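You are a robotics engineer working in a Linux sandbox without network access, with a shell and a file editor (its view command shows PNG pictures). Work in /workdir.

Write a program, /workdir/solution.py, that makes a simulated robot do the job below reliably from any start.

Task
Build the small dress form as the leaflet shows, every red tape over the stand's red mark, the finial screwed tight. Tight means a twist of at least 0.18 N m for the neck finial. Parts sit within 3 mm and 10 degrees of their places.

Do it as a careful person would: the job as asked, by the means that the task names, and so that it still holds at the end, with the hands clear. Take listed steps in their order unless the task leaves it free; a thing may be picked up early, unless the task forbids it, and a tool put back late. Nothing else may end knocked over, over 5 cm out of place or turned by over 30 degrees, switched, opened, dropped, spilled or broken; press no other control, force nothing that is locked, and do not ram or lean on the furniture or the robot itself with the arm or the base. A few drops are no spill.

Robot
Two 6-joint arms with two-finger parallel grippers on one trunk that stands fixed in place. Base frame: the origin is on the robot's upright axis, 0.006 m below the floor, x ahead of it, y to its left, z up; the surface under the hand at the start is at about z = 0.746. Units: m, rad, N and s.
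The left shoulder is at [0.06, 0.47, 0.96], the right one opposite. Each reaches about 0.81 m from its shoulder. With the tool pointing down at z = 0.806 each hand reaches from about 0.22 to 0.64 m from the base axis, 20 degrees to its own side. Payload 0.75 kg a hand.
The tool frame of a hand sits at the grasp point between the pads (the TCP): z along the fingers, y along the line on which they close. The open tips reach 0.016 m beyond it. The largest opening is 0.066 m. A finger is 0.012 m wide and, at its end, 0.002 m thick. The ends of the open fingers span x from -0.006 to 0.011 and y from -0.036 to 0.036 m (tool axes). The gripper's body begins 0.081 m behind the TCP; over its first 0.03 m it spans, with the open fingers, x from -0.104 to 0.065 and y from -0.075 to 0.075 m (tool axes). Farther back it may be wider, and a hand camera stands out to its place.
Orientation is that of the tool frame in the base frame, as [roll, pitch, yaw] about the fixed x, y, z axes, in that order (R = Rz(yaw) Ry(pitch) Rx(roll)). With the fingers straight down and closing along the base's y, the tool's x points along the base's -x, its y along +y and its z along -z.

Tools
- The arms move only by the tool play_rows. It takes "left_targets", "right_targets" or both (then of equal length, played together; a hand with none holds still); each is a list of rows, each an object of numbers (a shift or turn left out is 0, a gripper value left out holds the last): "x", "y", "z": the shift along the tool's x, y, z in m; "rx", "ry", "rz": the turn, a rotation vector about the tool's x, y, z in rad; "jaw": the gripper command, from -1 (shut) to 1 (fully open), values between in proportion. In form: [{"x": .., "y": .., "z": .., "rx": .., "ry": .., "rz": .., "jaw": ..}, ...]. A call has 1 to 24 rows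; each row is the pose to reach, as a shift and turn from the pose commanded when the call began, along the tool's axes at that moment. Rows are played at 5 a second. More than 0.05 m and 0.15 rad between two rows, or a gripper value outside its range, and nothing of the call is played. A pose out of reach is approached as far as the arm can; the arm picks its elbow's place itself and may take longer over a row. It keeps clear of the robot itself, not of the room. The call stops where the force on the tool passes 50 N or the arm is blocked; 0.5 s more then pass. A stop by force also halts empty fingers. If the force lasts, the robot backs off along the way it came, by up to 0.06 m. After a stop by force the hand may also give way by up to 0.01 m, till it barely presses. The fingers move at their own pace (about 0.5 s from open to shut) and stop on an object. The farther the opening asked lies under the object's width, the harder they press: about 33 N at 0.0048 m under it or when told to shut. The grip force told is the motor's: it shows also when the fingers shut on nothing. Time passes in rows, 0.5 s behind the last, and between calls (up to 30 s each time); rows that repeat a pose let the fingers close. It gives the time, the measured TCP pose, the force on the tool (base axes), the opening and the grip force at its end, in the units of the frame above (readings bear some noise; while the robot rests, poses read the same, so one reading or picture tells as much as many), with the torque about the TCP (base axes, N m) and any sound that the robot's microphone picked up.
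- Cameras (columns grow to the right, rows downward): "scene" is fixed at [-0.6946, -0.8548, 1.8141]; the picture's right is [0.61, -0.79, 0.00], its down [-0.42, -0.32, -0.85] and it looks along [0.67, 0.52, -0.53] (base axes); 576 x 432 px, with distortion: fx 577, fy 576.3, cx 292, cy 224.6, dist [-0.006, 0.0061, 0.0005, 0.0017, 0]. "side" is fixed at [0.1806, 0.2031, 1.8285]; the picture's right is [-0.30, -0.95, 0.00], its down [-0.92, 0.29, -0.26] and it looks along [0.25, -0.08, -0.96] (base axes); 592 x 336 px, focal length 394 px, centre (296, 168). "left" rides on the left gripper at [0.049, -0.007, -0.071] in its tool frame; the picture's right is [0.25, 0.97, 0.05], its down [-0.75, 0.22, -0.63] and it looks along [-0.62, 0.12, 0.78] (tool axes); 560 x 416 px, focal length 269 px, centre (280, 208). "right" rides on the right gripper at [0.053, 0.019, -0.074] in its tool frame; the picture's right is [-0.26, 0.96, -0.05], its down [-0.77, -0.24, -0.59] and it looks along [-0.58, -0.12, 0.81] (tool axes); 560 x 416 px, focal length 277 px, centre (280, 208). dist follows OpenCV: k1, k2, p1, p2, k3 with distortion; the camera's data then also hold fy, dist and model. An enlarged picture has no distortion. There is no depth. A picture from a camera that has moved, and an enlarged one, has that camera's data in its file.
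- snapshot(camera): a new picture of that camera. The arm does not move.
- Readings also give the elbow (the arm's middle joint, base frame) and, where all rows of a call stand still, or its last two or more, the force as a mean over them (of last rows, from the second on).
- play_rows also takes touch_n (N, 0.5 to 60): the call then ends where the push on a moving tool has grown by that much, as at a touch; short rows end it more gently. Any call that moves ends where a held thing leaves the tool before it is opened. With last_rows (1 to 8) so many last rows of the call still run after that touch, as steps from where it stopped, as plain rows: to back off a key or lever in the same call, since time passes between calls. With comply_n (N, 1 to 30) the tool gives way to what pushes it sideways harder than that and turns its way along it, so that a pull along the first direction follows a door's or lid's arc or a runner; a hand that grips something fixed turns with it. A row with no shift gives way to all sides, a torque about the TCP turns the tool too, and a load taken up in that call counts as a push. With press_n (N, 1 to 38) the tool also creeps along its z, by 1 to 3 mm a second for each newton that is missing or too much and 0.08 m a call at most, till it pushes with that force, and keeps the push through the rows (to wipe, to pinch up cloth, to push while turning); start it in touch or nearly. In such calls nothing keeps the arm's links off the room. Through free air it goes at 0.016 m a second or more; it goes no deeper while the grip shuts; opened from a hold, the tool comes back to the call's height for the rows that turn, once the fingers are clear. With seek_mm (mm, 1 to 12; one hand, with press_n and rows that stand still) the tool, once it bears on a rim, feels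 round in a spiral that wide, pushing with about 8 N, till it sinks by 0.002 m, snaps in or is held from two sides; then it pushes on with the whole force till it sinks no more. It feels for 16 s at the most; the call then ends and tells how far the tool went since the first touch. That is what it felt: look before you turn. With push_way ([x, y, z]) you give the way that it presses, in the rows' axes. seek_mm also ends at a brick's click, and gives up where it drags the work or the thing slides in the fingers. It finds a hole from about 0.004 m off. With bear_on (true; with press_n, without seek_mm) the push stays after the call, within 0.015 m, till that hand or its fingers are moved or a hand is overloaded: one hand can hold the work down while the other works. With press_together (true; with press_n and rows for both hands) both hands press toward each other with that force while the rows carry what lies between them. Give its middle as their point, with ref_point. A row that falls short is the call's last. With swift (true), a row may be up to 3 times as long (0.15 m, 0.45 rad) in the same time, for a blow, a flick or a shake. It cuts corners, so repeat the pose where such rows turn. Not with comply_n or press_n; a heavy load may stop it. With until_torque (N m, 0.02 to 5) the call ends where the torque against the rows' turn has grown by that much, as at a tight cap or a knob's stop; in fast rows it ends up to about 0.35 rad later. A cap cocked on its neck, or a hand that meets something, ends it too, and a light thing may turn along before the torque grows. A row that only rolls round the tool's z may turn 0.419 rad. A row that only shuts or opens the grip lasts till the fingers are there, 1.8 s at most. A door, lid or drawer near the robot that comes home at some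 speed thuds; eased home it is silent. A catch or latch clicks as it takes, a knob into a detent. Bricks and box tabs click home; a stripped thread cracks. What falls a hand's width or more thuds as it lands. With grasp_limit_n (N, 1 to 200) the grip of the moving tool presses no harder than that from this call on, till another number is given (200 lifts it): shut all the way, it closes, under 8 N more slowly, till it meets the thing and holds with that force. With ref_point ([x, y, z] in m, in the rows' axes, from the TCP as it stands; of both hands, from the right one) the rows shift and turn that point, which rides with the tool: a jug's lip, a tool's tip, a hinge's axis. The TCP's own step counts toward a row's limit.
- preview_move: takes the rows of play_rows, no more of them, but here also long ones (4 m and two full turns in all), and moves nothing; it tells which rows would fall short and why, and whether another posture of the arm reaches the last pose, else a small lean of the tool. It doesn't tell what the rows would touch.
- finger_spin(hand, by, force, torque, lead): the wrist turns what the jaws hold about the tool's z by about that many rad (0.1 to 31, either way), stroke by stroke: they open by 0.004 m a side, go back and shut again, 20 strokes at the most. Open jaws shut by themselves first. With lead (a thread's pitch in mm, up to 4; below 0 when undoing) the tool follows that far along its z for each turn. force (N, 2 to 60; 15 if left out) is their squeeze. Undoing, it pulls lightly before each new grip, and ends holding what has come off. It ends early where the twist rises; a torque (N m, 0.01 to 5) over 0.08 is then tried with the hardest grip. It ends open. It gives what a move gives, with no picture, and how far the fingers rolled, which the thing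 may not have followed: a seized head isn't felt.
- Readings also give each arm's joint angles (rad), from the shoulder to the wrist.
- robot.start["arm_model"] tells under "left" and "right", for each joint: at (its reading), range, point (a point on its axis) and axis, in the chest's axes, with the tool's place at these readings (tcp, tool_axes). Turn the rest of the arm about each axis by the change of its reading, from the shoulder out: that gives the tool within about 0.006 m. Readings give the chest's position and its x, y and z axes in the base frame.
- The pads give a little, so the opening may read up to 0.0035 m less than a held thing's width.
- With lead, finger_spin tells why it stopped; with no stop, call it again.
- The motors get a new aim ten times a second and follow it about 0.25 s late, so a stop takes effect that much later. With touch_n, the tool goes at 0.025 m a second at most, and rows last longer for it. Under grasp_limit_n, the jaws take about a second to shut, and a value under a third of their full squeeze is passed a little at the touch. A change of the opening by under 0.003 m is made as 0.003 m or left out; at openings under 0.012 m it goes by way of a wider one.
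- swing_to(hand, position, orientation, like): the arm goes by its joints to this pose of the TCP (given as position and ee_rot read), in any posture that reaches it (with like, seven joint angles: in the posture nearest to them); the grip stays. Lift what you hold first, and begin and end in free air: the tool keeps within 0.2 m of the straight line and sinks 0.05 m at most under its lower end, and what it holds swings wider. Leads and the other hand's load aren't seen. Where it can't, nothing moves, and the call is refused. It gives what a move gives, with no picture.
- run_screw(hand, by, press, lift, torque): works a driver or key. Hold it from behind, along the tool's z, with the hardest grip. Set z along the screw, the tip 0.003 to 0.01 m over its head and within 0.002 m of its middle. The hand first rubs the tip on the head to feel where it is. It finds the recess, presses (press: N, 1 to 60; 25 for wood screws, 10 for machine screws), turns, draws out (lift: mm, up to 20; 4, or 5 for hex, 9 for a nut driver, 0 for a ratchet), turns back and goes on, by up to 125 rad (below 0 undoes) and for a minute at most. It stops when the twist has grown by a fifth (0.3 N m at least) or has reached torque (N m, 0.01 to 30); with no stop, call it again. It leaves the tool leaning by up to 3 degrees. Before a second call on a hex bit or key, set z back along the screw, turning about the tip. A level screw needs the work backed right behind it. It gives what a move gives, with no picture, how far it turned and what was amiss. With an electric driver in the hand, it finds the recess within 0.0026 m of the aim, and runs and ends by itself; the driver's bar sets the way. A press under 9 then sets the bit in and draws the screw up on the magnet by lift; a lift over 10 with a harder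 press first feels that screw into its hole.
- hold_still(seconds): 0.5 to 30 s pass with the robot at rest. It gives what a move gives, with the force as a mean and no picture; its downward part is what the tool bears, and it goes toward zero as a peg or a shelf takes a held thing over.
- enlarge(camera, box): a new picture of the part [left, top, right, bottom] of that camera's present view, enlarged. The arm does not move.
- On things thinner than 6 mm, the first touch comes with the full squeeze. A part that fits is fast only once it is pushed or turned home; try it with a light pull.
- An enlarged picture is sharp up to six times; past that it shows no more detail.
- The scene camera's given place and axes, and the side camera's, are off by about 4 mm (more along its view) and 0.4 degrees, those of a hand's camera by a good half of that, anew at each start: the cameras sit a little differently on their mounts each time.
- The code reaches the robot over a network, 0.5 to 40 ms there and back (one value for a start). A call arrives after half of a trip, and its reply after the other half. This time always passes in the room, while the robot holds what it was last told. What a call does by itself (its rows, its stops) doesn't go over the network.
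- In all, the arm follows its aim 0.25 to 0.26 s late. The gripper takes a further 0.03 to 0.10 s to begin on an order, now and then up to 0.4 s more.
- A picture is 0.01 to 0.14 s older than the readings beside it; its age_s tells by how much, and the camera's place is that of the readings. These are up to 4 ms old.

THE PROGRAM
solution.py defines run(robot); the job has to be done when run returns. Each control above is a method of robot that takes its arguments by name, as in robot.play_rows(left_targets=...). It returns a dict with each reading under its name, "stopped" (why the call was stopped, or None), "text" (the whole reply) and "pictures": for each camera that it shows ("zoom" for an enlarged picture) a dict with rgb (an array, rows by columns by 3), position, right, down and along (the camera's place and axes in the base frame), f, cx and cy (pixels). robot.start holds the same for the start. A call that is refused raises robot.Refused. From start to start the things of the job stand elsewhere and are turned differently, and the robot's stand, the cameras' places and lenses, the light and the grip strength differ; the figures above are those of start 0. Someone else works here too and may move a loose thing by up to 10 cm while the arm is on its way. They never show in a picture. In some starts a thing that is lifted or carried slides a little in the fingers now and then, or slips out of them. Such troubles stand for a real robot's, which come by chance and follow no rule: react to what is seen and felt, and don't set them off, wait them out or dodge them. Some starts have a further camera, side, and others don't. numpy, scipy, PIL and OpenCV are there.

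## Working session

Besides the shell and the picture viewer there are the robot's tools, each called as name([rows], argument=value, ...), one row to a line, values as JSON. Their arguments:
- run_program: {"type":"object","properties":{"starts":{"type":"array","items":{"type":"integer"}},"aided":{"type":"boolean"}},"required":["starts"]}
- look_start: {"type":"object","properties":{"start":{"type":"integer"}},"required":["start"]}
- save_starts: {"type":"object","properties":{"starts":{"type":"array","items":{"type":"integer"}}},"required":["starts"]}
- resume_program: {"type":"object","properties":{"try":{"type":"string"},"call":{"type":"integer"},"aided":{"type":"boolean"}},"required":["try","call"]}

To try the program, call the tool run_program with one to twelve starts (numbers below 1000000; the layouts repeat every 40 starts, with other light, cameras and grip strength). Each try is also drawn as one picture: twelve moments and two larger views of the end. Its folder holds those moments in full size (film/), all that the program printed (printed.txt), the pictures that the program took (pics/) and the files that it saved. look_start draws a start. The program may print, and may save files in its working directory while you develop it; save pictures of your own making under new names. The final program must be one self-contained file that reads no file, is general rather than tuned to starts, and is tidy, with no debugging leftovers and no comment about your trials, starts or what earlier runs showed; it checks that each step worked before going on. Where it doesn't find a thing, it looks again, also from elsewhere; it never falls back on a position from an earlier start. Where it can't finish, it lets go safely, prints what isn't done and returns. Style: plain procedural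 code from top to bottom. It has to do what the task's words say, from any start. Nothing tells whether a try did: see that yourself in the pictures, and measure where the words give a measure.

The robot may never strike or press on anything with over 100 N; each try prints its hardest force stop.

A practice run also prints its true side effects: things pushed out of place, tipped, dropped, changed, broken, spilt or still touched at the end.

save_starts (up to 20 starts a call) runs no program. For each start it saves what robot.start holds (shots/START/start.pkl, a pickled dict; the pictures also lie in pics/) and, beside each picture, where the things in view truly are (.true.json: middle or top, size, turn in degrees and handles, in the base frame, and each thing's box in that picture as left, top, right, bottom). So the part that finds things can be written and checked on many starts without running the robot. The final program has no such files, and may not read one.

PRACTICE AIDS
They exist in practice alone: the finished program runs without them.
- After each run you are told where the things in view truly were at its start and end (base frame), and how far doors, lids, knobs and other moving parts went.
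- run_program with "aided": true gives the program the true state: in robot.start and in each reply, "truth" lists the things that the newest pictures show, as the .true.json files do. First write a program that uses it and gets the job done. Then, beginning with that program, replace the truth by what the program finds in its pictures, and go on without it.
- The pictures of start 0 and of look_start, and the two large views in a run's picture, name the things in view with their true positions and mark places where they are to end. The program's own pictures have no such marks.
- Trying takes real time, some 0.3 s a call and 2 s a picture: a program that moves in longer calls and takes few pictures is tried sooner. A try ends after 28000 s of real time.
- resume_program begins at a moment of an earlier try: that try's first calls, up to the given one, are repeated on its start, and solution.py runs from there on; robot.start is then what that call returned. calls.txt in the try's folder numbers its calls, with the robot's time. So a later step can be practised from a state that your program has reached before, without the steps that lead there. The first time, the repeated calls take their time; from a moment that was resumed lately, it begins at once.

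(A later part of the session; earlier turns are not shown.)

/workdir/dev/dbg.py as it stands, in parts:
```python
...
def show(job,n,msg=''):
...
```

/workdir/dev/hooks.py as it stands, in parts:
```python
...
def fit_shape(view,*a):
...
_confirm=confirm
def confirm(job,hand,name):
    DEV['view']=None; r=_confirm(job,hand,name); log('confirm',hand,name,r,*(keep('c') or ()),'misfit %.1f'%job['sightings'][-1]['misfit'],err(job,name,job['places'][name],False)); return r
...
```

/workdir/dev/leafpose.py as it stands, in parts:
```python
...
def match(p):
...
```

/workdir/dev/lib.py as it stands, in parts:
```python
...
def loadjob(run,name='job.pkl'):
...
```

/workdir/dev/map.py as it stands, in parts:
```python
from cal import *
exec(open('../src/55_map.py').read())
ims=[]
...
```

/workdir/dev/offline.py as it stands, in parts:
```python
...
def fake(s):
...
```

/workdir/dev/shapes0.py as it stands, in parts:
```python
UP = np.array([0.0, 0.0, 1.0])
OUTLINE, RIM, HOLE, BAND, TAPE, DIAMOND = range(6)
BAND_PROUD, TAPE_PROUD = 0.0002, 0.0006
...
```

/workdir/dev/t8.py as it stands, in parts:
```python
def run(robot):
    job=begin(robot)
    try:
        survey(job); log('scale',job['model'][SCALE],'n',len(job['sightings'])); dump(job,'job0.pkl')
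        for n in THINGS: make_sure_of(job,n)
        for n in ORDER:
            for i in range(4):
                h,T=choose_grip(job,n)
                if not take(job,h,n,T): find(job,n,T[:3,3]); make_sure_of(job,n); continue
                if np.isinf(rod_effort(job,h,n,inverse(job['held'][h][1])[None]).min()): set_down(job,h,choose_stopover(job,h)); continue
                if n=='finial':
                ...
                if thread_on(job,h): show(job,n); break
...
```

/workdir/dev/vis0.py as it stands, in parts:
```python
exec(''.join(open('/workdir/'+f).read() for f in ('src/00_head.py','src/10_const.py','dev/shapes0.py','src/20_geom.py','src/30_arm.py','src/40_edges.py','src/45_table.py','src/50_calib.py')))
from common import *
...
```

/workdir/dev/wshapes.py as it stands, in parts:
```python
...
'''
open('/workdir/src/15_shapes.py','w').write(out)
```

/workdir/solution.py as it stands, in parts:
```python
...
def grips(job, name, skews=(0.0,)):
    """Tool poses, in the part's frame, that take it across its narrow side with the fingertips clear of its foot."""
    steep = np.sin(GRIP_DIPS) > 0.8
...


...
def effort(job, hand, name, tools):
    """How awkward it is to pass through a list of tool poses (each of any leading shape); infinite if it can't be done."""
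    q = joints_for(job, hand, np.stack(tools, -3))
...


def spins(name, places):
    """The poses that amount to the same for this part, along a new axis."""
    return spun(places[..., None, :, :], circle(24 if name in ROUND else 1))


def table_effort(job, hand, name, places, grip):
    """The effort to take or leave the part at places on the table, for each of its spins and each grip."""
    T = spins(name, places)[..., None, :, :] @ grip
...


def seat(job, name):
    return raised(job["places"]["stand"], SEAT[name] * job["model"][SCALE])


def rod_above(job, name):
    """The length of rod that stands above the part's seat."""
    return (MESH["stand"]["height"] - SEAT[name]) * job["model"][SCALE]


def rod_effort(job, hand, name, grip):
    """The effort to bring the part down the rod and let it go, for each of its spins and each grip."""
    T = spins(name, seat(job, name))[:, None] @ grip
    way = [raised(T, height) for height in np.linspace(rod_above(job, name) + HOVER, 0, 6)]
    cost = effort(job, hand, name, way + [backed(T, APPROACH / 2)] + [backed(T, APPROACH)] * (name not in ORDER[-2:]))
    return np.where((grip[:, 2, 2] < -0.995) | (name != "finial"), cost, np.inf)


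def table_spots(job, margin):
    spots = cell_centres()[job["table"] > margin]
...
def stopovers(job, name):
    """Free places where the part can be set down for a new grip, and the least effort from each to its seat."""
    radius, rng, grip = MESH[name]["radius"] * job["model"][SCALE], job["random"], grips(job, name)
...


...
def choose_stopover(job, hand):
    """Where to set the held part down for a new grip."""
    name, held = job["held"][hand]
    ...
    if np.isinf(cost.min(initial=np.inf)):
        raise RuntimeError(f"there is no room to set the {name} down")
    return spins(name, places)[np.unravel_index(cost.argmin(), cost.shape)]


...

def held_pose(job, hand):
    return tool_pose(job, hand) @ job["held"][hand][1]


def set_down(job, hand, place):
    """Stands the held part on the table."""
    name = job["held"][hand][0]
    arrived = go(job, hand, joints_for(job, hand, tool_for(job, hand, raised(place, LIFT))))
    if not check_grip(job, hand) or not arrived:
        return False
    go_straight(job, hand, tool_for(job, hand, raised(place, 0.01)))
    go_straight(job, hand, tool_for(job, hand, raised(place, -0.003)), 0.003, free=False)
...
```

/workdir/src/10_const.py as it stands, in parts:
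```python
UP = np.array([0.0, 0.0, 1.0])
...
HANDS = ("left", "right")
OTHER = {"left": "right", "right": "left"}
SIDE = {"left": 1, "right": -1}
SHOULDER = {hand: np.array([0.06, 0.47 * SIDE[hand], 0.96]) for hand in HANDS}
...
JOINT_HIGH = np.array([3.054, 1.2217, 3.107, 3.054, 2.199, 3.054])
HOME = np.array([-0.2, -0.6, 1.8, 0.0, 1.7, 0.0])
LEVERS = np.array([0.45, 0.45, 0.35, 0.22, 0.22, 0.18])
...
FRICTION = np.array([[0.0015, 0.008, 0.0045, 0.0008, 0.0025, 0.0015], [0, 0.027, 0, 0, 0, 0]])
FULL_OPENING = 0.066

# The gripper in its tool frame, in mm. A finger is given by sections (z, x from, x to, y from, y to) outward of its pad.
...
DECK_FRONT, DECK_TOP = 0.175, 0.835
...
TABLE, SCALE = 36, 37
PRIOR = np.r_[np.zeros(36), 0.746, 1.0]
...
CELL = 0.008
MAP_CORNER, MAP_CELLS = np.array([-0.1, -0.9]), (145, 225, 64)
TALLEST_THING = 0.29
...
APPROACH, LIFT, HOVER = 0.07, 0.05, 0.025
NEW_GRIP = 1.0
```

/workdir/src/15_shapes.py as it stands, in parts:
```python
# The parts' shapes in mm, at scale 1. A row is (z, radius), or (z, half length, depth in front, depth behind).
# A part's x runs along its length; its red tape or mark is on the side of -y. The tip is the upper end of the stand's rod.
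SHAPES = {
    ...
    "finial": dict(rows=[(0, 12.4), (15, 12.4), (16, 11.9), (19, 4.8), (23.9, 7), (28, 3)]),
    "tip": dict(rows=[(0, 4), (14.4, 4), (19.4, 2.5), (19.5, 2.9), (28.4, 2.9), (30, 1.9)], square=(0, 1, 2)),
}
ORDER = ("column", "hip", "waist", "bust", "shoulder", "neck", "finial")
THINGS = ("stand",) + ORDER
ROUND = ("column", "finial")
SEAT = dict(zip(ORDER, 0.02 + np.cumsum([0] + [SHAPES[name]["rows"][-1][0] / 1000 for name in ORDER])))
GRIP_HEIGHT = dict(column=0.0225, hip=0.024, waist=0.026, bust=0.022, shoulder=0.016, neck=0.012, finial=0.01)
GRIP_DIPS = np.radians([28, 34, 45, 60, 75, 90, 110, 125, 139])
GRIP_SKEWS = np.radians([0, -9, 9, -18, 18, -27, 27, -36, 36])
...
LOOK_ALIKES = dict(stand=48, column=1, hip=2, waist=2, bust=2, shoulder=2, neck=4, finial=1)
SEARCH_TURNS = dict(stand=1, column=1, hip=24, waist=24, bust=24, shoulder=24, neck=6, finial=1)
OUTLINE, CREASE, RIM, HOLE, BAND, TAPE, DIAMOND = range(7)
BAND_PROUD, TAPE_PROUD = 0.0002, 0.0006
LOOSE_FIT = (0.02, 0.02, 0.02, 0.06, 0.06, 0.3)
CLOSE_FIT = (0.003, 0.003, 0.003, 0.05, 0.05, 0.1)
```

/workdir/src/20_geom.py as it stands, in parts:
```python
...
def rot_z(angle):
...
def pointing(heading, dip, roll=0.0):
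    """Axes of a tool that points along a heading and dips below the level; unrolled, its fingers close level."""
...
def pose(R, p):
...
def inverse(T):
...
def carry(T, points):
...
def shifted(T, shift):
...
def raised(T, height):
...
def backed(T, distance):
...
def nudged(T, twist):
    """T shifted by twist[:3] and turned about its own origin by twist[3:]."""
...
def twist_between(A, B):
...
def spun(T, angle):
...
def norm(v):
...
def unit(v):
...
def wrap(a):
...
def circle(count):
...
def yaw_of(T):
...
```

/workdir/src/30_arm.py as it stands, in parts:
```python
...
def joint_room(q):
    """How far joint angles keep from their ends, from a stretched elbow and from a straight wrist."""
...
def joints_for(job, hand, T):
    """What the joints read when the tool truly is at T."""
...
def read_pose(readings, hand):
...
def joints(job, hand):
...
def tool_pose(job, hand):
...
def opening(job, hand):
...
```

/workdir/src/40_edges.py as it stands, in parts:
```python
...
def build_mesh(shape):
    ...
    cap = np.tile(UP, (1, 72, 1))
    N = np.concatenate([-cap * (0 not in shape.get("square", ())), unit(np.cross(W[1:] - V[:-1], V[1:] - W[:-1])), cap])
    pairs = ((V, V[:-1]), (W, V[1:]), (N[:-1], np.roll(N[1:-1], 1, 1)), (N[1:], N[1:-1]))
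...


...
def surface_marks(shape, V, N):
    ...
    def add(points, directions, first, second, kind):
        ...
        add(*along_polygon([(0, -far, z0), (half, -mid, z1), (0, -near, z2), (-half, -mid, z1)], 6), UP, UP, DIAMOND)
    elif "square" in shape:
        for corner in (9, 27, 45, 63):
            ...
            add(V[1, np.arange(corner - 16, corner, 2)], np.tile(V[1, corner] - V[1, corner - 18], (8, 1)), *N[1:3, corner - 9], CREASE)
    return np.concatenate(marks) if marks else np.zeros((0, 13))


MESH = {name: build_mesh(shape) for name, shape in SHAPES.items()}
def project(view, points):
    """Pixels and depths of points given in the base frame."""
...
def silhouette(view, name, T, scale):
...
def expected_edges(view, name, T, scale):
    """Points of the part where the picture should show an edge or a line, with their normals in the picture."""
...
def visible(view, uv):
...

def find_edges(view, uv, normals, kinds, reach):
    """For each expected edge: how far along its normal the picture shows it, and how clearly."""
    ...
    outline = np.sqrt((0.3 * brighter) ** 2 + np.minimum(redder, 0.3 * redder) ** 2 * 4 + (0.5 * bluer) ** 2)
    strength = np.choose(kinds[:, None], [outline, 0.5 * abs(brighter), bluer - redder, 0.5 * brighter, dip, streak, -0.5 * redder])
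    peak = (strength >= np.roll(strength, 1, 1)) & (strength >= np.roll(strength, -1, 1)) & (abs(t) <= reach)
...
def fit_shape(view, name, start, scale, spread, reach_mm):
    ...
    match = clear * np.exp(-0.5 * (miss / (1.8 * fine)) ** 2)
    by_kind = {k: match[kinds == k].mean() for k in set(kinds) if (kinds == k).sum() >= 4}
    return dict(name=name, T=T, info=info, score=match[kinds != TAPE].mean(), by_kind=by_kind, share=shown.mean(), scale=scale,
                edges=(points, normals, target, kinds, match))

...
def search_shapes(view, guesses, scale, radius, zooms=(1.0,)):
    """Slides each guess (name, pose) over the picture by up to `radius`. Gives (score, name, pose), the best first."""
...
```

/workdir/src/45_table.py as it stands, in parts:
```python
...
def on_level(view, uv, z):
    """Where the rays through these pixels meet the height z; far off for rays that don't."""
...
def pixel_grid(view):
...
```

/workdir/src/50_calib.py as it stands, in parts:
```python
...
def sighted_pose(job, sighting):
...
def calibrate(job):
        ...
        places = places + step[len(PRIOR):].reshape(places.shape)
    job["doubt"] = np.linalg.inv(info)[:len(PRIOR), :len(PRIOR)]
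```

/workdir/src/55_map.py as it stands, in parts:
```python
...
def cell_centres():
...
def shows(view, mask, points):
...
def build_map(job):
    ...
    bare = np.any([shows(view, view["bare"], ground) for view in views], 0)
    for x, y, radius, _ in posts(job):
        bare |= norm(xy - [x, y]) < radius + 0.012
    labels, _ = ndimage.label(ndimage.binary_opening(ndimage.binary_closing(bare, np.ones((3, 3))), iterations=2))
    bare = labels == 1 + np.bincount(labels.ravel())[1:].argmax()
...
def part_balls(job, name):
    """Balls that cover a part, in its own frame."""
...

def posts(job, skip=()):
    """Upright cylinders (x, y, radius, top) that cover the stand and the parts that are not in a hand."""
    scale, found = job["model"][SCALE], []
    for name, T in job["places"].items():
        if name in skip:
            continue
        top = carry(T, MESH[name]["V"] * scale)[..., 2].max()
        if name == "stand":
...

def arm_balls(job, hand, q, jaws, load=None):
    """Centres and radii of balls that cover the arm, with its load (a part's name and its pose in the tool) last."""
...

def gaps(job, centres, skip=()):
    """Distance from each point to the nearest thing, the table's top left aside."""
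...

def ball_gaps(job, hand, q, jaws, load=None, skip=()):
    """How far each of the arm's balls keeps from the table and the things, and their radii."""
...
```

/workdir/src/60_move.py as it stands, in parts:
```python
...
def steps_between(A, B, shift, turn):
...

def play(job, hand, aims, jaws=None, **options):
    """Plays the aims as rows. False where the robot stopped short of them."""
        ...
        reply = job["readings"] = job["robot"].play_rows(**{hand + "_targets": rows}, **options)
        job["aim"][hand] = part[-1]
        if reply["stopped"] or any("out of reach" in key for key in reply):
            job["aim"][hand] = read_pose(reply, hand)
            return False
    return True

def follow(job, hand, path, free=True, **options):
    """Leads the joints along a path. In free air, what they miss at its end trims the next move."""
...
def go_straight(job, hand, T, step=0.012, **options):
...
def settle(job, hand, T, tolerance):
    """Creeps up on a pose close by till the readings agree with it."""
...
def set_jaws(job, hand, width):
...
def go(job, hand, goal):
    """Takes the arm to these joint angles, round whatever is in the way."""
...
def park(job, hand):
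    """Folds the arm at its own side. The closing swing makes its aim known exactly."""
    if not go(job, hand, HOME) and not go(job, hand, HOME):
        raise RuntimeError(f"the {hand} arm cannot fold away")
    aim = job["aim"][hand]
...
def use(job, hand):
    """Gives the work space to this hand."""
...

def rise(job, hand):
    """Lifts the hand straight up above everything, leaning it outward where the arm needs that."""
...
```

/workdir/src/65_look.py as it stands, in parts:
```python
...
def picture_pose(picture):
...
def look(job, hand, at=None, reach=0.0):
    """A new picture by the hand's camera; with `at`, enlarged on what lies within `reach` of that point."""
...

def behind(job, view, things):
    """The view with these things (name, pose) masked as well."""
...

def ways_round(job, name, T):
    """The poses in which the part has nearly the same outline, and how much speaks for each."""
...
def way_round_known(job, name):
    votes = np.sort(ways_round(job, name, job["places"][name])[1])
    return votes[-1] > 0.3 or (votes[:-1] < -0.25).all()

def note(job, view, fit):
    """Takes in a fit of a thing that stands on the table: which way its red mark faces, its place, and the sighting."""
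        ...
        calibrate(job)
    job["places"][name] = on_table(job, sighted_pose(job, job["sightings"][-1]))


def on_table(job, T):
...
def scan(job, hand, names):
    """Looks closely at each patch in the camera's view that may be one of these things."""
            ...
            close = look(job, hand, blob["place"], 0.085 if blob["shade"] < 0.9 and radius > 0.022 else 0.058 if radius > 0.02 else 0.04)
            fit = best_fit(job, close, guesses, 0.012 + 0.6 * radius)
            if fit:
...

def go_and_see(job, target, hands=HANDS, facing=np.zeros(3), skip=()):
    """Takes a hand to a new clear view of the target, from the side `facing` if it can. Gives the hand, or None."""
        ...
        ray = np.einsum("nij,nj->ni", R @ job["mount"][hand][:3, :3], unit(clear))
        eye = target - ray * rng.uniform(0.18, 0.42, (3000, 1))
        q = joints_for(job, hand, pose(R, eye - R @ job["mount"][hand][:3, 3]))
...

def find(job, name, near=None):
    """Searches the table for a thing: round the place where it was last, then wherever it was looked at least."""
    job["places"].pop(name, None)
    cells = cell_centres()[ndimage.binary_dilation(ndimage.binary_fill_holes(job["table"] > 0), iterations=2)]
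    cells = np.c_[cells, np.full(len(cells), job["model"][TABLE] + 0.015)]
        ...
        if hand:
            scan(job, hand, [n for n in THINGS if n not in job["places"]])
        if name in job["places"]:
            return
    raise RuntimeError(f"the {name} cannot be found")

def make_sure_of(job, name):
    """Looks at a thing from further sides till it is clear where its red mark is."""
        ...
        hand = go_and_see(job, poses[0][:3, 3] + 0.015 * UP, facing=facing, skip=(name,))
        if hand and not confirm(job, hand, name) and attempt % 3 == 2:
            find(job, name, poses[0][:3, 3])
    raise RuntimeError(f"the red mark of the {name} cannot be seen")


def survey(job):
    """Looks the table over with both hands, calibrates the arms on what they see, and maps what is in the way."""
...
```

View /workdir/dev/m.png

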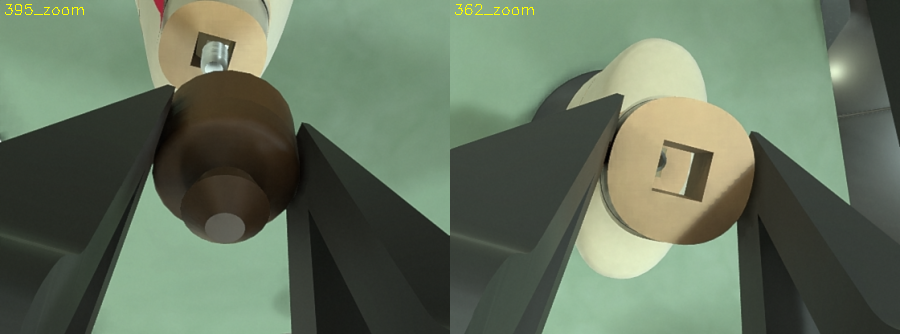

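```bash
cd /workdir && cp -r src dev/src_bak1 && python3 - <<'EOF'
import re
def sub(f,a,b,c=1):
    s=open(f).read(); assert a in s,(f,a); open(f,'w').write(s.replace(a,b,c))
# shapes are final: edit in place from now on
f='src/15_shapes.py'
sub(f,''' The tip is the upper end of the stand's rod.''','')
sub(f,'''    "tip": dict(rows=[(0, 4), (14.4, 4), (19.4, 2.5), (19.5, 2.9), (28.4, 2.9), (30, 1.9)], square=(0, 1, 2)),\n''','')
sub(f,'OUTLINE, CREASE, RIM, HOLE, BAND, TAPE, DIAMOND = range(7)','OUTLINE, RIM, HOLE, BAND, TAPE, DIAMOND = range(6)')
open(f,'a').write('''

class Setback(Exception):
    """A step did not work out; the job goes on from how things are now."""

''')
f='src/40_edges.py'
s=open(f).read(); i=s.index('    elif "square" in shape:'); j=s.index('    return np.concatenate(marks)'); open(f,'w').write(s[:i]+s[j:])
sub(f,'[outline, 0.5 * abs(brighter), bluer','[outline, bluer')
sub(f,'''    by_kind = {k: match[kinds == k].mean() for k in set(kinds) if (kinds == k).sum() >= 4}\n''','')
sub(f,' by_kind=by_kind,','')
sub(f,'[-cap * (0 not in shape.get("square", ())), ','[-cap, ')
sub('src/50_calib.py','''    job["doubt"] = np.linalg.inv(info)[:len(PRIOR), :len(PRIOR)]\n''','')
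f='src/10_const.py'
sub(f,'HOME = np.array([-0.2, -0.6, 1.8, 0.0, 1.7, 0.0])','HOME = np.array([-0.2, -0.6, 1.8, 0.0, 1.7, -1.2])')
sub(f,'FULL_OPENING = 0.066\n','FULL_OPENING, PAD_MIDDLE = 0.066, 0.0025\n')
open(f,'a').write('''# The shifts by which a part feels for the rod's tip, in turn.
PECKS = [radius * np.array([np.cos(a), np.sin(a), 0]) for radius, count in ((0, 1), (0.0022, 5), (0.0045, 9))
         for a in np.arange(count) * 4 * np.pi / count]
# The hand's turn in one stroke on the finial, and the twist beyond that of free running at which it is left.
STROKE, TIGHT = 3.0, 0.225
''')
f='src/55_map.py'
s=open(f).read(); i=s.index('def posts('); j=s.index('def arm_balls')
s=s[:i]+'''def seat(job, name):
    return raised(job["places"]["stand"], SEAT[name] * job["model"][SCALE])


def standing(job):
    """The poses of the things on the table and on the rod."""
    return {**job["places"], **{name: seat(job, name) for name in job["mounted"] if "stand" in job["places"]}}


def posts(job, name, T):
    """Upright cylinders (x, y, radius, top) that cover a thing."""
    top = carry(T, MESH[name]["V"][:, ::9] * job["model"][SCALE])[..., 2].max()
    if name == "stand":
        return {(*T[:2, 3], MESH[name]["radius"] * job["model"][SCALE], T[2, 3] + 0.01), (*T[:2, 3], 0.006, top)}
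    return {(*carry(T, ball[:3])[:2].round(4), ball[3] - 0.002, top) for ball in part_balls(job, name)}


'''+s[j:]
i=s.index('def gaps('); j=s.index('def ball_gaps')
s=s[:i]+'''def post_gaps(centres, cylinders):
    gap = np.full(centres.shape[:-1], np.inf)
    for x, y, radius, top in cylinders:
        out, above = np.hypot(centres[..., 0] - x, centres[..., 1] - y) - radius, centres[..., 2] - top
        gap = np.minimum(gap, np.where((out > 0) & (above > 0), np.hypot(out, above), np.maximum(out, above)))
    return gap


def gaps(job, centres, skip=()):
    """Distance from each point to the nearest thing, the table's top left aside."""
    cylinders = [post for name, T in standing(job).items() if name not in skip for post in posts(job, name, T)]
    cylinders += [(*at[:2], 0.13, job["model"][TABLE] + 1.1 * MESH[name]["height"]) for name, at in job["lost"].items()]
    cells = np.moveaxis((centres - np.r_[MAP_CORNER, job["model"][TABLE]]) / CELL, -1, 0)
    return np.minimum(ndimage.map_coordinates(job["room"], cells, order=1, mode="nearest"), post_gaps(centres, cylinders))


'''+s[j:]
s=s.replace('''    for x, y, radius, _ in posts(job):
        bare |= norm(xy - [x, y]) < radius + 0.012
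''','''    for name, T in job["places"].items():
        for x, y, radius, _ in posts(job, name, T):
            bare |= norm(xy - [x, y]) < radius + 0.012
''')
open(f,'w').write(s)
f='src/60_move.py'
sub(f,'''def play(job, hand, aims, jaws=None, **options):''','''def lose(job, name, near):
    """Notes that a thing has to be searched for round a point, and breaks the present step off."""
    job["places"].pop(name, None)
    job["lost"][name] = near
    raise Setback(f"the {name} is not where it should be")


def play(job, hand, aims, jaws=None, **options):''')
sub(f,'''        job["aim"][hand] = part[-1]
        if reply["stopped"] or any("out of reach" in key for key in reply):
            job["aim"][hand] = read_pose(reply, hand)
            return False
''','''        short = reply["stopped"] or any("out of reach" in key for key in reply)
        job["aim"][hand] = read_pose(reply, hand) if short else part[-1]
        if job["held"][hand] and opening(job, hand) < 0.011:
            (name, _), job["held"][hand] = job["held"][hand], None
            lose(job, name, tool_pose(job, hand)[:3, 3])
        if short:
            return False
''')
sub(f,'''    """Folds the arm at its own side. The closing swing makes its aim known exactly."""
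    if not go(job, hand, HOME) and not go(job, hand, HOME):
        raise RuntimeError(''','''    """Folds the arm at its own side, with its camera on the table. The closing swing makes its aim known exactly."""
    if not go(job, hand, HOME) and not go(job, hand, HOME):
        raise Setback(''')
sub(f,'''def rise(job, hand):''','''def travel(job, hand, T):
    use(job, hand)
    if not go(job, hand, joints_for(job, hand, T)):
        raise Setback(f"the {hand} hand finds no free way")


def rise(job, hand):''')
f='src/65_look.py'
s=open(f).read()
i=s.index('def behind('); j=s.index('def ways_round')
s=s[:i]+'''def screened(job, view, name, T):
    """The view with a mask of all that may hide a thing at T: nearer things, held parts, the other arm and the robot's deck."""
    eye = view["T"][:3, 3]
    things = [(other, P) for other, P in standing(job).items() if other != name and norm(P[:3, 3] - eye) < norm(T[:3, 3] - eye)]
    things += [(job["held"][hand][0], held_pose(job, hand)) for hand in HANDS if job["held"][hand]]
    mask = np.uint8((on_level(view, pixel_grid(view), DECK_TOP)[..., 0] < DECK_FRONT) & (eye[2] > DECK_TOP))
    for other, P in things:
        mask |= silhouette(view, other, P, job["model"][SCALE])
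    hand = OTHER[view["hand"]]
    centres, radii = arm_balls(job, hand, joints(job, hand), opening(job, hand))
    for uv, depth, radius in zip(*project(view, centres), radii):
        if depth > 0.05:
            cv2.circle(mask, uv.astype(int).tolist(), int(1.2 * radius * view["f"] / depth), 1, -1)
    return dict(view, hidden=view["hidden"] | (cv2.dilate(mask, np.ones((7, 7), np.uint8)) > 0))


def best_fit(job, view, guesses, radius, share):
    """The guess (name, pose) that fits best within `radius` of its place, if it fits well and that share of it shows."""
    scale = job["model"][SCALE]
    zooms = (0.96, 1, 1.04) if job["calibrated"] else np.exp(np.arange(-3, 4) * 0.05)
    fits = [fit_shape(view, name, T, scale, LOOSE_FIT, 2.5) for _, name, T in search_shapes(view, guesses, scale, radius, zooms)[:5]]
    fit = max(filter(None, fits), key=lambda fit: fit["score"], default=None)
    return fit if fit and fit["score"] > (0.78 if fit["name"] == "finial" else 0.66) and fit["share"] > share else None


'''+s[j:]
s=s.replace('best_fit(job, close, guesses, 0.012 + 0.6 * radius)','best_fit(job, close, guesses, 0.012 + 0.6 * radius, 0.65)')
i=s.index('def confirm('); j=s.index('def go_and_see')
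s=s[:i]+'''def look_for(job, hand, name, T):
    """Looks from where the hand is for a thing near the pose T. Gives the view, and the fit if there is one."""
    view = look(job, hand, carry(T, UP * min(MESH[name]["height"] / 2, 0.02)), 0.018 + 1.1 * MESH[name]["radius"])
    view = screened(job, view, name, T)
    turns = circle(1 if name == "stand" else LOOK_ALIKES[name])
    return view, best_fit(job, view, [(name, P) for P in spun(T, turns)], 0.012, 0.45)


def in_plain_view(job, view, name, T):
    return share_shown(view, name, expected_edges(view, name, T, job["model"][SCALE])) > 0.6


def confirm(job, hand, name):
    """Measures a thing's place anew from where the hand is. False if it isn't there, None if the place is hidden."""
    view, fit = look_for(job, hand, name, job["places"][name])
    if fit:
        note(job, view, fit)
        return True
    return False if in_plain_view(job, view, name, job["places"][name]) else None


'''+s[j:]
s=s.replace('rng.uniform(0.18, 0.42, (3000, 1))','rng.uniform(0.32 if job["held"][hand] else 0.18, 0.45, (3000, 1))')
s=s.replace('''def find(job, name, near=None):
    """Searches the table for a thing: round the place where it was last, then wherever it was looked at least."""
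    job["places"].pop(name, None)
''','''def find(job, name):
    """Searches the table for a thing: round the place where it was last, then wherever it was looked at least."""
    near = job["lost"].get(name)
    taken = job["mounted"] + [held[0] for held in job["held"].values() if held]
''')
s=s.replace('''            scan(job, hand, [n for n in THINGS if n not in job["places"]])
        if name in job["places"]:
            return
''','''            scan(job, hand, [other for other in THINGS if other not in job["places"] and other not in taken])
        if name in job["places"]:
            return
''')
s=s.replace('''    job["places"][name] = on_table(job, sighted_pose(job, job["sightings"][-1]))
''','''    job["places"][name] = on_table(job, sighted_pose(job, job["sightings"][-1]))
    job["lost"].pop(name, None)
''')
s=s.replace('''        if hand and not confirm(job, hand, name) and attempt % 3 == 2:
            find(job, name, poses[0][:3, 3])
    raise RuntimeError(f"the red mark of the {name} cannot be seen")
''','''        if hand and confirm(job, hand, name) is False and attempt % 3 == 2:
            lose(job, name, poses[0][:3, 3])
    raise Setback(f"the red mark of the {name} cannot be seen")


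def measure_stand(job, hand):
    """Measures the stand's place with this hand's camera, till two views agree on it."""
    before, seen = job["places"]["stand"][:3, 3], []
    job["moves"]["stand"] += 1
    for attempt in range(7):
        if go_and_see(job, before + 0.015 * UP, [hand], skip=["stand"]) and confirm(job, hand, "stand"):
            seen += [job["places"]["stand"][:3, 3]] * bool(job["sightings"][-1]["score"] > 0.8)
        if len(seen) > 1 and norm(seen[-1] - seen[:-1]).min() < 0.0015 or attempt > 2 and not seen:
            break
    if not seen:
        lose(job, "stand", before)
    job["places"]["stand"] = pose(job["places"]["stand"][:3, :3], np.median(seen, 0))
    job["measured"] = hand


def stand_has_moved(job, hand):
    """Whether the other hand's camera misses the stand at its place."""
    T = job["places"]["stand"]
    view, fit = look_for(job, OTHER[hand], "stand", T)
    return norm(np.cross(fit["T"][:3, 3] - T[:3, 3], unit(T[:3, 3] - view["T"][:3, 3]))) > 0.009 if fit else in_plain_view(job, view, "stand", T)


def is_seated(job, hand, name):
    """Whether the part is seen on its seat: from where the hand is, or else from elsewhere."""
    T = seat(job, name)
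    for attempt in range(4):
        if attempt == 0 or go_and_see(job, T[:3, 3] + 0.015 * UP, [hand], skip=THINGS):
            fit = look_for(job, hand, name, T)[1]
            if fit and norm((fit["T"][:3, 3] - T[:3, 3]) / [0.01, 0.01, 0.0035]) < 1:
                return True
    return False
''')
s=s.replace('''    return votes[-1] > 0.3 or''','''    return votes[-1] > 0.3 or''')
open(f,'w').write(s)
f='src/40_edges.py'
sub(f,'''def find_edges(''','''def share_shown(view, name, edges):
    """How much of a part, or of the stand's foot, the picture can show."""
    counted = edges[0][:, 2] < (0.02 if name == "stand" else 1)
    return visible(view, edges[1][counted]).sum() / max(counted.sum(), 1)


def find_edges(''')
sub(f,'share=shown.mean(), scale=scale,\n                edges','share=share_shown(view, name, edges), scale=scale,\n                edges')
open('src/30_arm.py','a').write('''

def held_pose(job, hand):
    return tool_pose(job, hand) @ job["held"][hand][1]


def tool_for(job, hand, T):
    """The tool pose that brings the held part to T."""
    return T @ inverse(job["held"][hand][1])

''')
EOF
cat > src/70_plan.py <<'EOF'


# ---------------------------------------------------------------- choosing hands and grips

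def grips(job, name, skews=(0.0,)):
    """Tool poses, in the part's frame, that take it across its narrow side with the fingertips clear of its foot."""
    steep = np.sin(GRIP_DIPS) > 0.8
    reach_down = 0.016 * np.sin(GRIP_DIPS) + 0.0085 * abs(np.cos(GRIP_DIPS)) + 0.004
    back = np.where(steep, np.maximum(reach_down - GRIP_HEIGHT[name], 0) / np.sin(GRIP_DIPS), 0.005)
    z = np.maximum(GRIP_HEIGHT[name], reach_down - back * np.sin(GRIP_DIPS))
    found = []
    for heading in np.add.outer(circle(LOOK_ALIKES[name]), (0.0,) if name in ROUND else skews).ravel():
        closing = rot_z(heading)[:, 1]
        across = MESH[name]["V"] @ closing * job["model"][SCALE]
        if np.ptp(across) < FULL_OPENING - 0.005:
            R = pointing(heading, GRIP_DIPS)
            found.append(backed(pose(R, closing * (across.max() + across.min()) / 2 + z[:, None] * UP - PAD_MIDDLE * R[..., 0]), back))
    return np.concatenate(found)


def jaws_for(name):
    return 0.052 if name in ROUND + ("neck", "stand") else FULL_OPENING


def effort(job, hand, name, tools, skip=()):
    """How awkward it is to pass through a list of tool poses (each of any leading shape); infinite if it can't be done."""
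    q = joints_for(job, hand, np.stack(tools, -3))
    room = joint_room(q).min(-1)
    possible = (room > 0) & (abs(np.diff(q, axis=-2)).max((-1, -2)) < 0.8)
    cost = np.full(room.shape, np.inf)
    if possible.any():
        gap, radii = ball_gaps(job, hand, q[possible], jaws_for(name), skip={name, *skip} - {"stand"})
        ease = gap / (0.0015 + 0.25 * radii)
        crowded = np.where(ease.min((-1, -2)) > 1, 0.1 * np.exp(1 - np.maximum(ease, 1)).sum(-1).max(-1), np.inf)
        cost[possible] = np.exp(-room[possible] / 0.1) + crowded
    return cost


def spins(name, places):
    """The poses that amount to the same for this part, along a new axis."""
    return spun(places[..., None, :, :], circle(24 if name in ROUND else 1))


def table_effort(job, hand, name, places, grip):
    """The effort to take or leave the part at places on the table, for each of its spins and each grip."""
    T = spins(name, places)[..., None, :, :] @ grip
    return effort(job, hand, name, [backed(T, APPROACH), backed(T, APPROACH / 2), T, raised(T, LIFT)])


def rod_above(job, name):
    """The length of rod that stands above the part's seat."""
    return (MESH["stand"]["height"] - SEAT[name]) * job["model"][SCALE]


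def rod_effort(job, hand, name, grip):
    """The effort to bring the part down the rod and let it go, for each of its spins and each grip."""
    T = spins(name, seat(job, name))[:, None] @ grip
    way = [raised(T, height) for height in np.linspace(rod_above(job, name) + HOVER, 0, 6)]
    cost = effort(job, hand, name, way + [backed(T, APPROACH / 2)] + [backed(T, APPROACH)] * (name not in ORDER[-2:]))
    return np.where((grip[:, 2, 2] < -0.995) | (name != "finial"), cost, np.inf)


def table_spots(job, margin):
    spots = cell_centres()[job["table"] > margin]
    return np.c_[spots, np.full(len(spots), job["model"][TABLE])]


def stopovers(job, name):
    """Free places where the part can be set down for a new grip, and the least effort from each to its seat."""
    radius, rng, grip = MESH[name]["radius"] * job["model"][SCALE], job["random"], grips(job, name)
    spots = table_spots(job, radius + 0.025)
    reach = np.array([norm((spots - SHOULDER[hand])[:, :2]) for hand in HANDS])
    free = np.minimum(gaps(job, spots + 0.008 * UP, (name,)), post_gaps(spots, job["kept_free"]))
    good = (free > radius + 0.015) & (reach.min(0) < 0.68) & (reach.min(0) > 0.25)
    spots = spots[good][np.argsort(reach.max(0)[good] + rng.uniform(0, 4, good.sum()))[:40]]
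    places = pose(rot_z(circle(1 if name in ROUND else 12) + rng.uniform(0, 1, (len(spots), 1))), spots[:, None]).reshape(-1, 4, 4)
    at_place = np.hstack([table_effort(job, hand, name, places, grip).min(1) for hand in HANDS])
    from_grip = np.hstack([rod_effort(job, hand, name, grip).min(0) for hand in HANDS])
    for _ in range(3):
        from_place = NEW_GRIP + (at_place + from_grip).min(1)
        from_grip = np.minimum(from_grip, (at_place + from_place[:, None]).min(0, initial=np.inf))
    crowded = np.exp((radius - gaps(job, places[:, :3, 3], (name,))) / 0.05)
    return places, np.minimum(from_place, 4) / 2 + 3 * crowded if job["kept_free"] else from_place


def choose_grip(job, name):
    """The hand and tool pose with which the part gets most easily to its seat, or out of the space to be kept free."""
    grip = grips(job, name, GRIP_SKEWS)
    skew = np.minimum(abs(grip[:, 0, 1]), abs(grip[:, 1, 1])) * (1 if name == "neck" else 3)
    taking = np.array([table_effort(job, hand, name, job["places"][name], grip) for hand in HANDS]) + skew
    taking += job["random"].uniform(0, 0.2, taking.shape) * job["setbacks"]
    cost = taking + np.array([rod_effort(job, hand, name, grip).min(0, keepdims=True) for hand in HANDS])
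    if job["kept_free"]:
        cost[:] = np.inf
    if cost.min() > taking.min() + NEW_GRIP:
        places, onward = stopovers(job, name)
        for h, k in np.argwhere(taking.min(1) < np.sort(taking.min(1), None)[:17][-1]):
            leaving = table_effort(job, HANDS[h], name, places, grip[k:k + 1]).min((1, 2))
            cost[h, :, k] = np.minimum(cost[h, :, k], taking[h, :, k] + (leaving + onward).min(initial=np.inf))
    h, spin, k = np.unravel_index(cost.argmin(), cost.shape)
    return (HANDS[h], spins(name, job["places"][name])[spin] @ grip[k]) if np.isfinite(cost.min()) else None


def choose_stopover(job, hand):
    """Where to set the held part down for a new grip."""
    name, held = job["held"][hand]
    places, onward = (np.concatenate(pair) for pair in zip(stopovers(job, name), stopovers(job, name)))
    cost = table_effort(job, hand, name, places, inverse(held)[None])[..., 0] + np.minimum(onward, 10)[:, None]
    if np.isinf(cost.min(initial=np.inf)):
        raise Setback(f"there is no room to set the {name} down")
    return spins(name, places)[np.unravel_index(cost.argmin(), cost.shape)]


# ---------------------------------------------------------------- choosing a place for the stand

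def at_turn_of(job, name, stand):
    """The job as it would be at this part's turn with the stand at this pose, the other loose parts left aside."""
    return dict(job, places={"stand": stand}, mounted=list(ORDER[:ORDER.index(name)]))


def mounting_effort(job, stand, names):
    return sum(min(rod_effort(at_turn_of(job, name, stand), hand, name, grips(job, name)).min() for hand in HANDS) ** 2 for name in names)


def can_take(job, name, place):
    return any(table_effort(job, hand, name, place, grips(job, name, GRIP_SKEWS)).min() < np.inf for hand in HANDS)


def shut_in(job, stand):
    """The parts that could not be taken with the stand at this pose."""
    return {name for name, T in job["places"].items() if name != "stand" and not can_take(at_turn_of(job, name, stand), name, T)}


def stand_is_handy(job):
    stand = job["places"]["stand"]
    return all(mounting_effort(job, stand, [name]) < 0.8 for name in ORDER[len(job["mounted"]):]) and not shut_in(job, stand)


def in_the_way(job, centres, radii):
    """The loose parts that these balls would touch."""
    return {name for name, T in job["places"].items() if name != "stand" and (post_gaps(centres, posts(job, name, T)) - radii).min() < 0.012}


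def best_hold(job, way):
    """For the stand's poses along a slide: the effort, hand, hold low on the rod, and swept balls of the easiest way to do it."""
    height = SEAT[ORDER[len(job["mounted"])]] * job["model"][SCALE] + 0.022
    holds = backed(pose(pointing(circle(4)[:, None], GRIP_DIPS), height * UP), 0.005).reshape(-1, 4, 4)
    tools, options = list(way[:, None] @ holds), [(np.inf,)]
    for hand in HANDS:
        q = joints_for(job, hand, np.array([backed(tools[0], APPROACH)] + tools + [backed(tools[-1], APPROACH)]))
        cost = effort(dict(job, places={}), hand, "stand", tools)
        for k in (0, -1) if np.isfinite(cost).any() else ():
            cost += effort(dict(job, places={"stand": way[k]}), hand, "stand", [backed(tools[k], d) for d in (APPROACH, APPROACH / 2, 0)]) / 2
        for k in np.flatnonzero(np.isfinite(cost)):
            balls = arm_balls(job, hand, q[:, k], jaws_for("stand"))
            options.append((cost[k] + NEW_GRIP * len(in_the_way(job, *balls)), hand, holds[k], balls))
    return min(options, key=lambda option: option[0])


def choose_slide(job):
    """A short slide after which all parts can be put on the stand: hand, hold, goal, the space it needs and the parts in that."""
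    stand, radius = job["places"]["stand"], MESH["stand"]["radius"] * job["model"][SCALE]
    spots = np.r_[[stand[:3, 3]], job["random"].permutation(table_spots(job, radius + 0.015))]
    reach = np.min([norm((spots - SHOULDER[hand])[:, :2]) for hand in HANDS], 0)
    options = []
    for spot in spots[(reach < 0.53) & (norm(spots - stand[:3, 3]) < 0.1 + 1.5 * max(reach[0] - 0.48, 0))][:90]:
        line = np.linspace(stand[:3, 3], spot, 9)[1:]
        if (gaps(job, line + 0.008 * UP, THINGS) > radius + np.linspace(0, 0.02, 8)).all():
            cost = 4 * norm(spot - stand[:3, 3]) + NEW_GRIP * len(in_the_way(job, line, radius))
            cost += 3 * mounting_effort(job, pose(stand[:3, :3], spot), ["finial"])
            options += [(cost + 0.5 * abs(turn), np.r_[spot - stand[:3, 3], 0, 0, turn]) for turn in np.radians(np.arange(-84, 85, 12))]
    movable, plans = {name for name in ORDER if name in job["places"] and can_take(job, name, job["places"][name])}, []
    for cost, twist in sorted(options, key=lambda option: option[0]):
        if len(plans) > 20 or cost >= min([np.inf] + [plan[0] for plan in plans]):
            break
        way = np.array([nudged(stand, share * twist) for share in np.linspace(0, 1, 9)])
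        cost += 3 * mounting_effort(job, way[-1], ["hip"])
        holding, *hold = best_hold(job, way) if np.isfinite(cost) else (np.inf,)
        if hold:
            hand, hold, (centres, radii) = hold
            hindered = shut_in(job, way[-1])
            cost += holding + NEW_GRIP * len(hindered) + mounting_effort(job, way[-1], ORDER[len(job["mounted"]):-1])
            hindered |= in_the_way(job, centres, radii) | in_the_way(job, way[1:, :3, 3], radius)
            space = [(*T[:2, 3], radius + 0.04, 1.0) for T in way]
            space += [(*c[:2], r, 1.0) for step in centres for c, r in zip(step, radii) if c[2] - r < stand[2, 3] + 0.06]
            plans += [(cost, hand, hold, way[-1], space, hindered)] * bool(np.isfinite(cost) and hindered <= movable)
    if not plans:
        raise Setback("no place can be found for the stand")
    return min(plans, key=lambda plan: plan[0])[1:]
EOF
cat > src/80_do.py <<'EOF'


# ---------------------------------------------------------------- handling the parts

def see_in_hand(job, hand, name, T):
    """Where a part that should be at T, between the fingers, is seen to be; None if it isn't there."""
    view = look(job, hand, carry(T, UP * MESH[name]["height"] / 2), 0.015 + 1.2 * MESH[name]["radius"])
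    fit = fit_shape(view, name, T, job["model"][SCALE], CLOSE_FIT, 3)
    return fit["T"] if fit and fit["score"] > 0.5 else None


def check_grip(job, hand):
    """Measures how the part sits in the fingers now."""
    name = job["held"][hand][0]
    T = see_in_hand(job, hand, name, held_pose(job, hand))
    if T is not None:
        job["held"][hand] = (name, inverse(tool_pose(job, hand)) @ T)


def back_off(job, hand, distance=APPROACH):
    go_straight(job, hand, backed(tool_pose(job, hand), distance), free=False)
    set_jaws(job, hand, FULL_OPENING)


def reach_in(job, hand, name, tool):
    """Brings the open fingers round a thing, along their own direction. False if they don't get there."""
    go_straight(job, hand, backed(tool, 0.05), jaws=jaws_for(name))
    settle(job, hand, backed(tool, 0.05), 0.0012)
    return go_straight(job, hand, tool, 0.008) and settle(job, hand, tool, 0.0012)


def take(job, hand, name, tool):
    """Goes to the part, looks once more from close by, grips it and lifts it."""
    grip = inverse(job["places"][name]) @ tool
    travel(job, hand, backed(tool, APPROACH))
    if confirm(job, hand, name) is False:
        lose(job, name, tool[:3, 3])
    tool = job["places"][name] @ grip
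    T = see_in_hand(job, hand, name, job["places"][name]) if reach_in(job, hand, name, tool) else None
    if T is None:
        back_off(job, hand)
        lose(job, name, tool[:3, 3])
    job["held"][hand] = (name, inverse(tool_pose(job, hand)) @ T)
    del job["places"][name]
    set_jaws(job, hand, 0)
    go_straight(job, hand, raised(tool, LIFT))
    check_grip(job, hand)


def release(job, hand, name):
    """Stops pushing and opens the fingers."""
    go_straight(job, hand, tool_pose(job, hand), free=False)
    job["held"][hand] = None
    set_jaws(job, hand, jaws_for(name))


def note_move(job, name, T):
    """Takes in that the robot has put a thing at T."""
    job["places"][name] = on_table(job, T)
    job["moves"][name] += 1
    job["votes"][name] = 0.5 * (abs(wrap(circle(144) - yaw_of(T))) < 0.5)


def set_down(job, hand):
    """Stands the held part on a free spot of the table."""
    name, place = job["held"][hand][0], choose_stopover(job, hand)
    travel(job, hand, tool_for(job, hand, raised(place, LIFT)))
    check_grip(job, hand)
    go_straight(job, hand, tool_for(job, hand, raised(place, 0.01)))
    go_straight(job, hand, tool_for(job, hand, raised(place, -0.003)), 0.003, free=False)
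    T = held_pose(job, hand)
    release(job, hand, name)
    note_move(job, name, T)
    back_off(job, hand)
    if confirm(job, hand, name) is False:
        lose(job, name, T[:3, 3])


def clear_space(job, space, names):
    """Puts these parts somewhere outside the space, which is given as upright cylinders."""
    job["kept_free"] = space
    for name in sorted(names):
        choice = choose_grip(job, name)
        if choice is None:
            raise Setback(f"the {name} cannot be put aside")
        take(job, choice[0], name, choice[1])
        set_down(job, choice[0])
    job["kept_free"] = []


def pick_up(job, name):
    """Takes the part whose turn it is; where there is no room for that, puts its nearest neighbour aside."""
    choice, place = choose_grip(job, name), job["places"][name]
    if choice is None:
        others = sorted(set(job["places"]) - {name, "stand"}, key=lambda other: norm(job["places"][other][:3, 3] - place[:3, 3]))
        for other in others:
            if choose_grip(dict(job, places={n: T for n, T in job["places"].items() if n != other}), name):
                return clear_space(job, [(*job["places"][n][:2, 3], 0.1, 1.0) for n in (name, other, "stand")], [other])
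        raise Setback(f"the {name} cannot be brought to the rod")
    hand, tool = choice
    if job["measured"] != hand and np.isfinite(rod_effort(job, hand, name, (inverse(place) @ tool)[None]).min()):
        measure_stand(job, hand)
    return take(job, hand, name, tool)


def slide_stand(job):
    """Slides the stand, held low on its rod, to where the hands can reach all of the rod."""
    hand, hold, goal, space, hindering = choose_slide(job)
    clear_space(job, space, hindering)
    measure_stand(job, hand)
    approach_stand(job, hand, backed(hold, APPROACH))
    if not reach_in(job, hand, "stand", job["places"]["stand"] @ hold):
        back_off(job, hand)
        raise Setback("the fingers don't get round the rod")
    set_jaws(job, hand, 0)
    job["measured"] = None
    if opening(job, hand) < 0.003:
        raise Setback("the fingers have missed the rod")
    way = joints_for(job, hand, np.array(steps_between(job["places"]["stand"], goal, 0.005, 0.04)) @ hold)
    follow(job, hand, way, free=False)
    follow(job, hand, np.linspace(way[-1], way[-1] + np.clip(way[-1] - joints(job, hand), -0.04, 0.04), 4), free=False)
    T = tool_pose(job, hand) @ inverse(hold)
    release(job, hand, "stand")
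    note_move(job, "stand", T)
    back_off(job, hand)
    measure_stand(job, hand)


# ---------------------------------------------------------------- putting the parts on the rod

def approach_stand(job, hand, offset):
    """Takes the tool to a pose given in the stand's frame, and checks that the stand is still there."""
    before = job["places"]["stand"]
    travel(job, hand, before @ offset)
    if stand_has_moved(job, hand):
        job["lost"]["stand"] = before[:3, 3]
        measure_stand(job, hand)
        if norm(job["places"]["stand"][:3, 3] - before[:3, 3]) > 0.005:
            raise Setback("the stand has been moved")
        travel(job, hand, job["places"]["stand"] @ offset)


def hover_over_rod(job, hand):
    """Brings the held part over the rod's tip. Gives the pose in which it is to be seated."""
    name, held = job["held"][hand]
    if job["measured"] != hand:
        measure_stand(job, hand)
    goals = spins(name, seat(job, name))
    cost = rod_effort(job, hand, name, inverse(held)[None])[:, 0]
    if name == "finial":
        cost += abs(joints_for(job, hand, tool_for(job, hand, goals))[:, 5] - SIDE[hand] * STROKE / 2)
    if np.isinf(cost.min()):
        raise Setback(f"the {name} cannot be put on in this grip")
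    on_stand = inverse(job["places"]["stand"]) @ goals[cost.argmin()]
    approach_stand(job, hand, tool_for(job, hand, raised(on_stand, rod_above(job, name) + HOVER)))
    check_grip(job, hand)
    neck = look_for(job, hand, "neck", seat(job, "neck"))[1] if name == "finial" else None
    error = carry(neck["T"] - seat(job, "neck"), UP * MESH["neck"]["height"]) if neck else 0
    return shifted(job["places"]["stand"] @ on_stand, error)


def lower(job, hand, goal, height, step):
    """Aims the held part at a height over its goal. Gives the height to which it gets."""
    go_straight(job, hand, tool_for(job, hand, raised(goal, height)), step, free=False)
    return held_pose(job, hand)[2, 3] - goal[2, 3]


def withdraw(job, hand, goal, why):
    """Lifts the held part off the rod again and breaks the step off."""
    lower(job, hand, goal, rod_above(job, job["held"][hand][0]) + HOVER, 0.006)
    raise Setback(why)


def enter_tip(job, hand, goal):
    """Dips the held part round the expected place of the rod's tip till it sinks on. Gives the goal that goes with that."""
    top = rod_above(job, job["held"][hand][0])
    for height in (0.014, 0.008):
        go_straight(job, hand, tool_for(job, hand, raised(goal, top + height)), 0.005)
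    job["measured"] = None
    for aim in shifted(goal, np.array(PECKS)):
        settle(job, hand, tool_for(job, hand, raised(aim, top + 0.004)), 0.0009)
        if lower(job, hand, aim, top - 0.008, 0.0015) < top - 0.0024:
            return aim
        lower(job, hand, aim, top + 0.005, 0.003)
        check_grip(job, hand)
    return withdraw(job, hand, goal, "the rod's tip is not found")


def thread_on(job, hand):
    """Brings the held block down the rod onto its seat and lets it go."""
    name = job["held"][hand][0]
    goal, top = enter_tip(job, hand, hover_over_rod(job, hand)), rod_above(job, name)
    for height in np.arange(top - 0.022, 0, -0.045):
        if lower(job, hand, goal, height, 0.002 if height > top - 0.03 else 0.006) > height + 0.008:
            withdraw(job, hand, goal, f"the {name} sticks on the rod")
    if abs(lower(job, hand, goal, -0.007, 0.004)) > 0.0025:
        check_grip(job, hand)
        if abs(lower(job, hand, goal, -0.009, 0.004)) > 0.004:
            withdraw(job, hand, goal, f"the {name} does not come to rest on its seat")
    release(job, hand, name)
    back_off(job, hand, APPROACH / 2 if name == "neck" else APPROACH)
    job["mounted"].append(name)
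    if not is_seated(job, hand, name):
        lose(job, job["mounted"].pop(), goal[:3, 3])


def regrip_finial(job, hand, finial):
    """Opens the fingers, turns the hand back and shuts it on the finial's middle again. Gives the finial's pose."""
    grip = raised(grips(job, "finial")[np.argmax(np.sin(GRIP_DIPS))], 0.0015)
    release(job, hand, "finial")
    turned = (STROKE / 2 - SIDE[hand] * joints(job, hand)[5]) * np.linspace(1, 0, 22)
    follow(job, hand, joints_for(job, hand, spun(finial, turned) @ grip))
    seen = see_in_hand(job, hand, "finial", finial)
    if seen is None:
        back_off(job, hand, APPROACH / 2)
        lose(job, "finial", finial[:3, 3])
    finial = shifted(finial, carry(seen - finial, 0.012 * UP))
    settle(job, hand, finial @ grip, 0.0011)
    set_jaws(job, hand, 0)
    return finial


def twist(job, hand, finial, grip, angles, press, **options):
    """Turns the gripped finial clockwise through the angles, bearing down on it. Gives the twist felt, infinite at a stop."""
    way = joints_for(job, hand, raised(spun(finial, -np.array(angles)), -press) @ grip)
    return job["readings"][hand + "_torque"][2] if follow(job, hand, way, free=False, **options) else np.inf


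def screw_on(job, hand):
    """Sets the held finial on the stud, runs it down in long strokes, and tightens it in small steps."""
    enter_tip(job, hand, hover_over_rod(job, hand))
    T = held_pose(job, hand)
    finial, running, snug, hard_strokes = pose(rot_z(yaw_of(T)), T[:3, 3]), [], False, 0
    for stroke in range(30):
        if stroke:
            finial = regrip_finial(job, hand, finial)
        grip, free = inverse(finial) @ tool_pose(job, hand), np.median(running or [0.04])
        if not snug:
            felt = twist(job, hand, finial, grip, np.linspace(0, STROKE, 23), 0.003, until_torque=0.1)
            snug = felt > free + 0.06
            running += [felt] * bool(np.isfinite(felt))
            continue
        felt = np.zeros(1)
        while len(felt) < 16 and felt[-2:].mean() < TIGHT and (felt > 0.13).sum() < 7:
            felt = np.r_[felt, twist(job, hand, finial, grip, [0.05 * len(felt)], 0.003 + 0.004 * (hard_strokes % 2)) - free]
        most, snug = np.convolve(felt, [0.5, 0.5]).max(), felt[-4:].mean() > 0.03
        hard_strokes += most > 0.15
        if most >= TIGHT - 0.01 * min(hard_strokes - 1, 4) and hard_strokes:
            release(job, hand, "finial")
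            back_off(job, hand, APPROACH / 2)
            job["mounted"].append("finial")
            if not is_seated(job, hand, "finial"):
                raise RuntimeError("the finial is tight, but not down on the neck")
            return
    release(job, hand, "finial")
    raise RuntimeError("the finial does not get tight")
EOF
cat > src/88_job.py <<'EOF'


# ---------------------------------------------------------------- the job

def new_job(robot):
    """All that is known of the robot and the work; the steps keep it up to date."""
    start = robot.start
    return dict(
        robot=robot, readings=start, random=np.random.default_rng(0), lens={hand: start["pictures"][hand] for hand in HANDS},
        mount={hand: inverse(read_pose(start, hand)) @ picture_pose(start["pictures"][hand]) for hand in HANDS},
        aim={hand: read_pose(start, hand) for hand in HANDS}, trim=dict.fromkeys(HANDS, np.zeros(6)),
        way=dict.fromkeys(HANDS, np.zeros(6)), held=dict.fromkeys(HANDS),
        model=PRIOR.copy(), calibrated=False, sightings=[], views=[], viewpoints=[], tint={},
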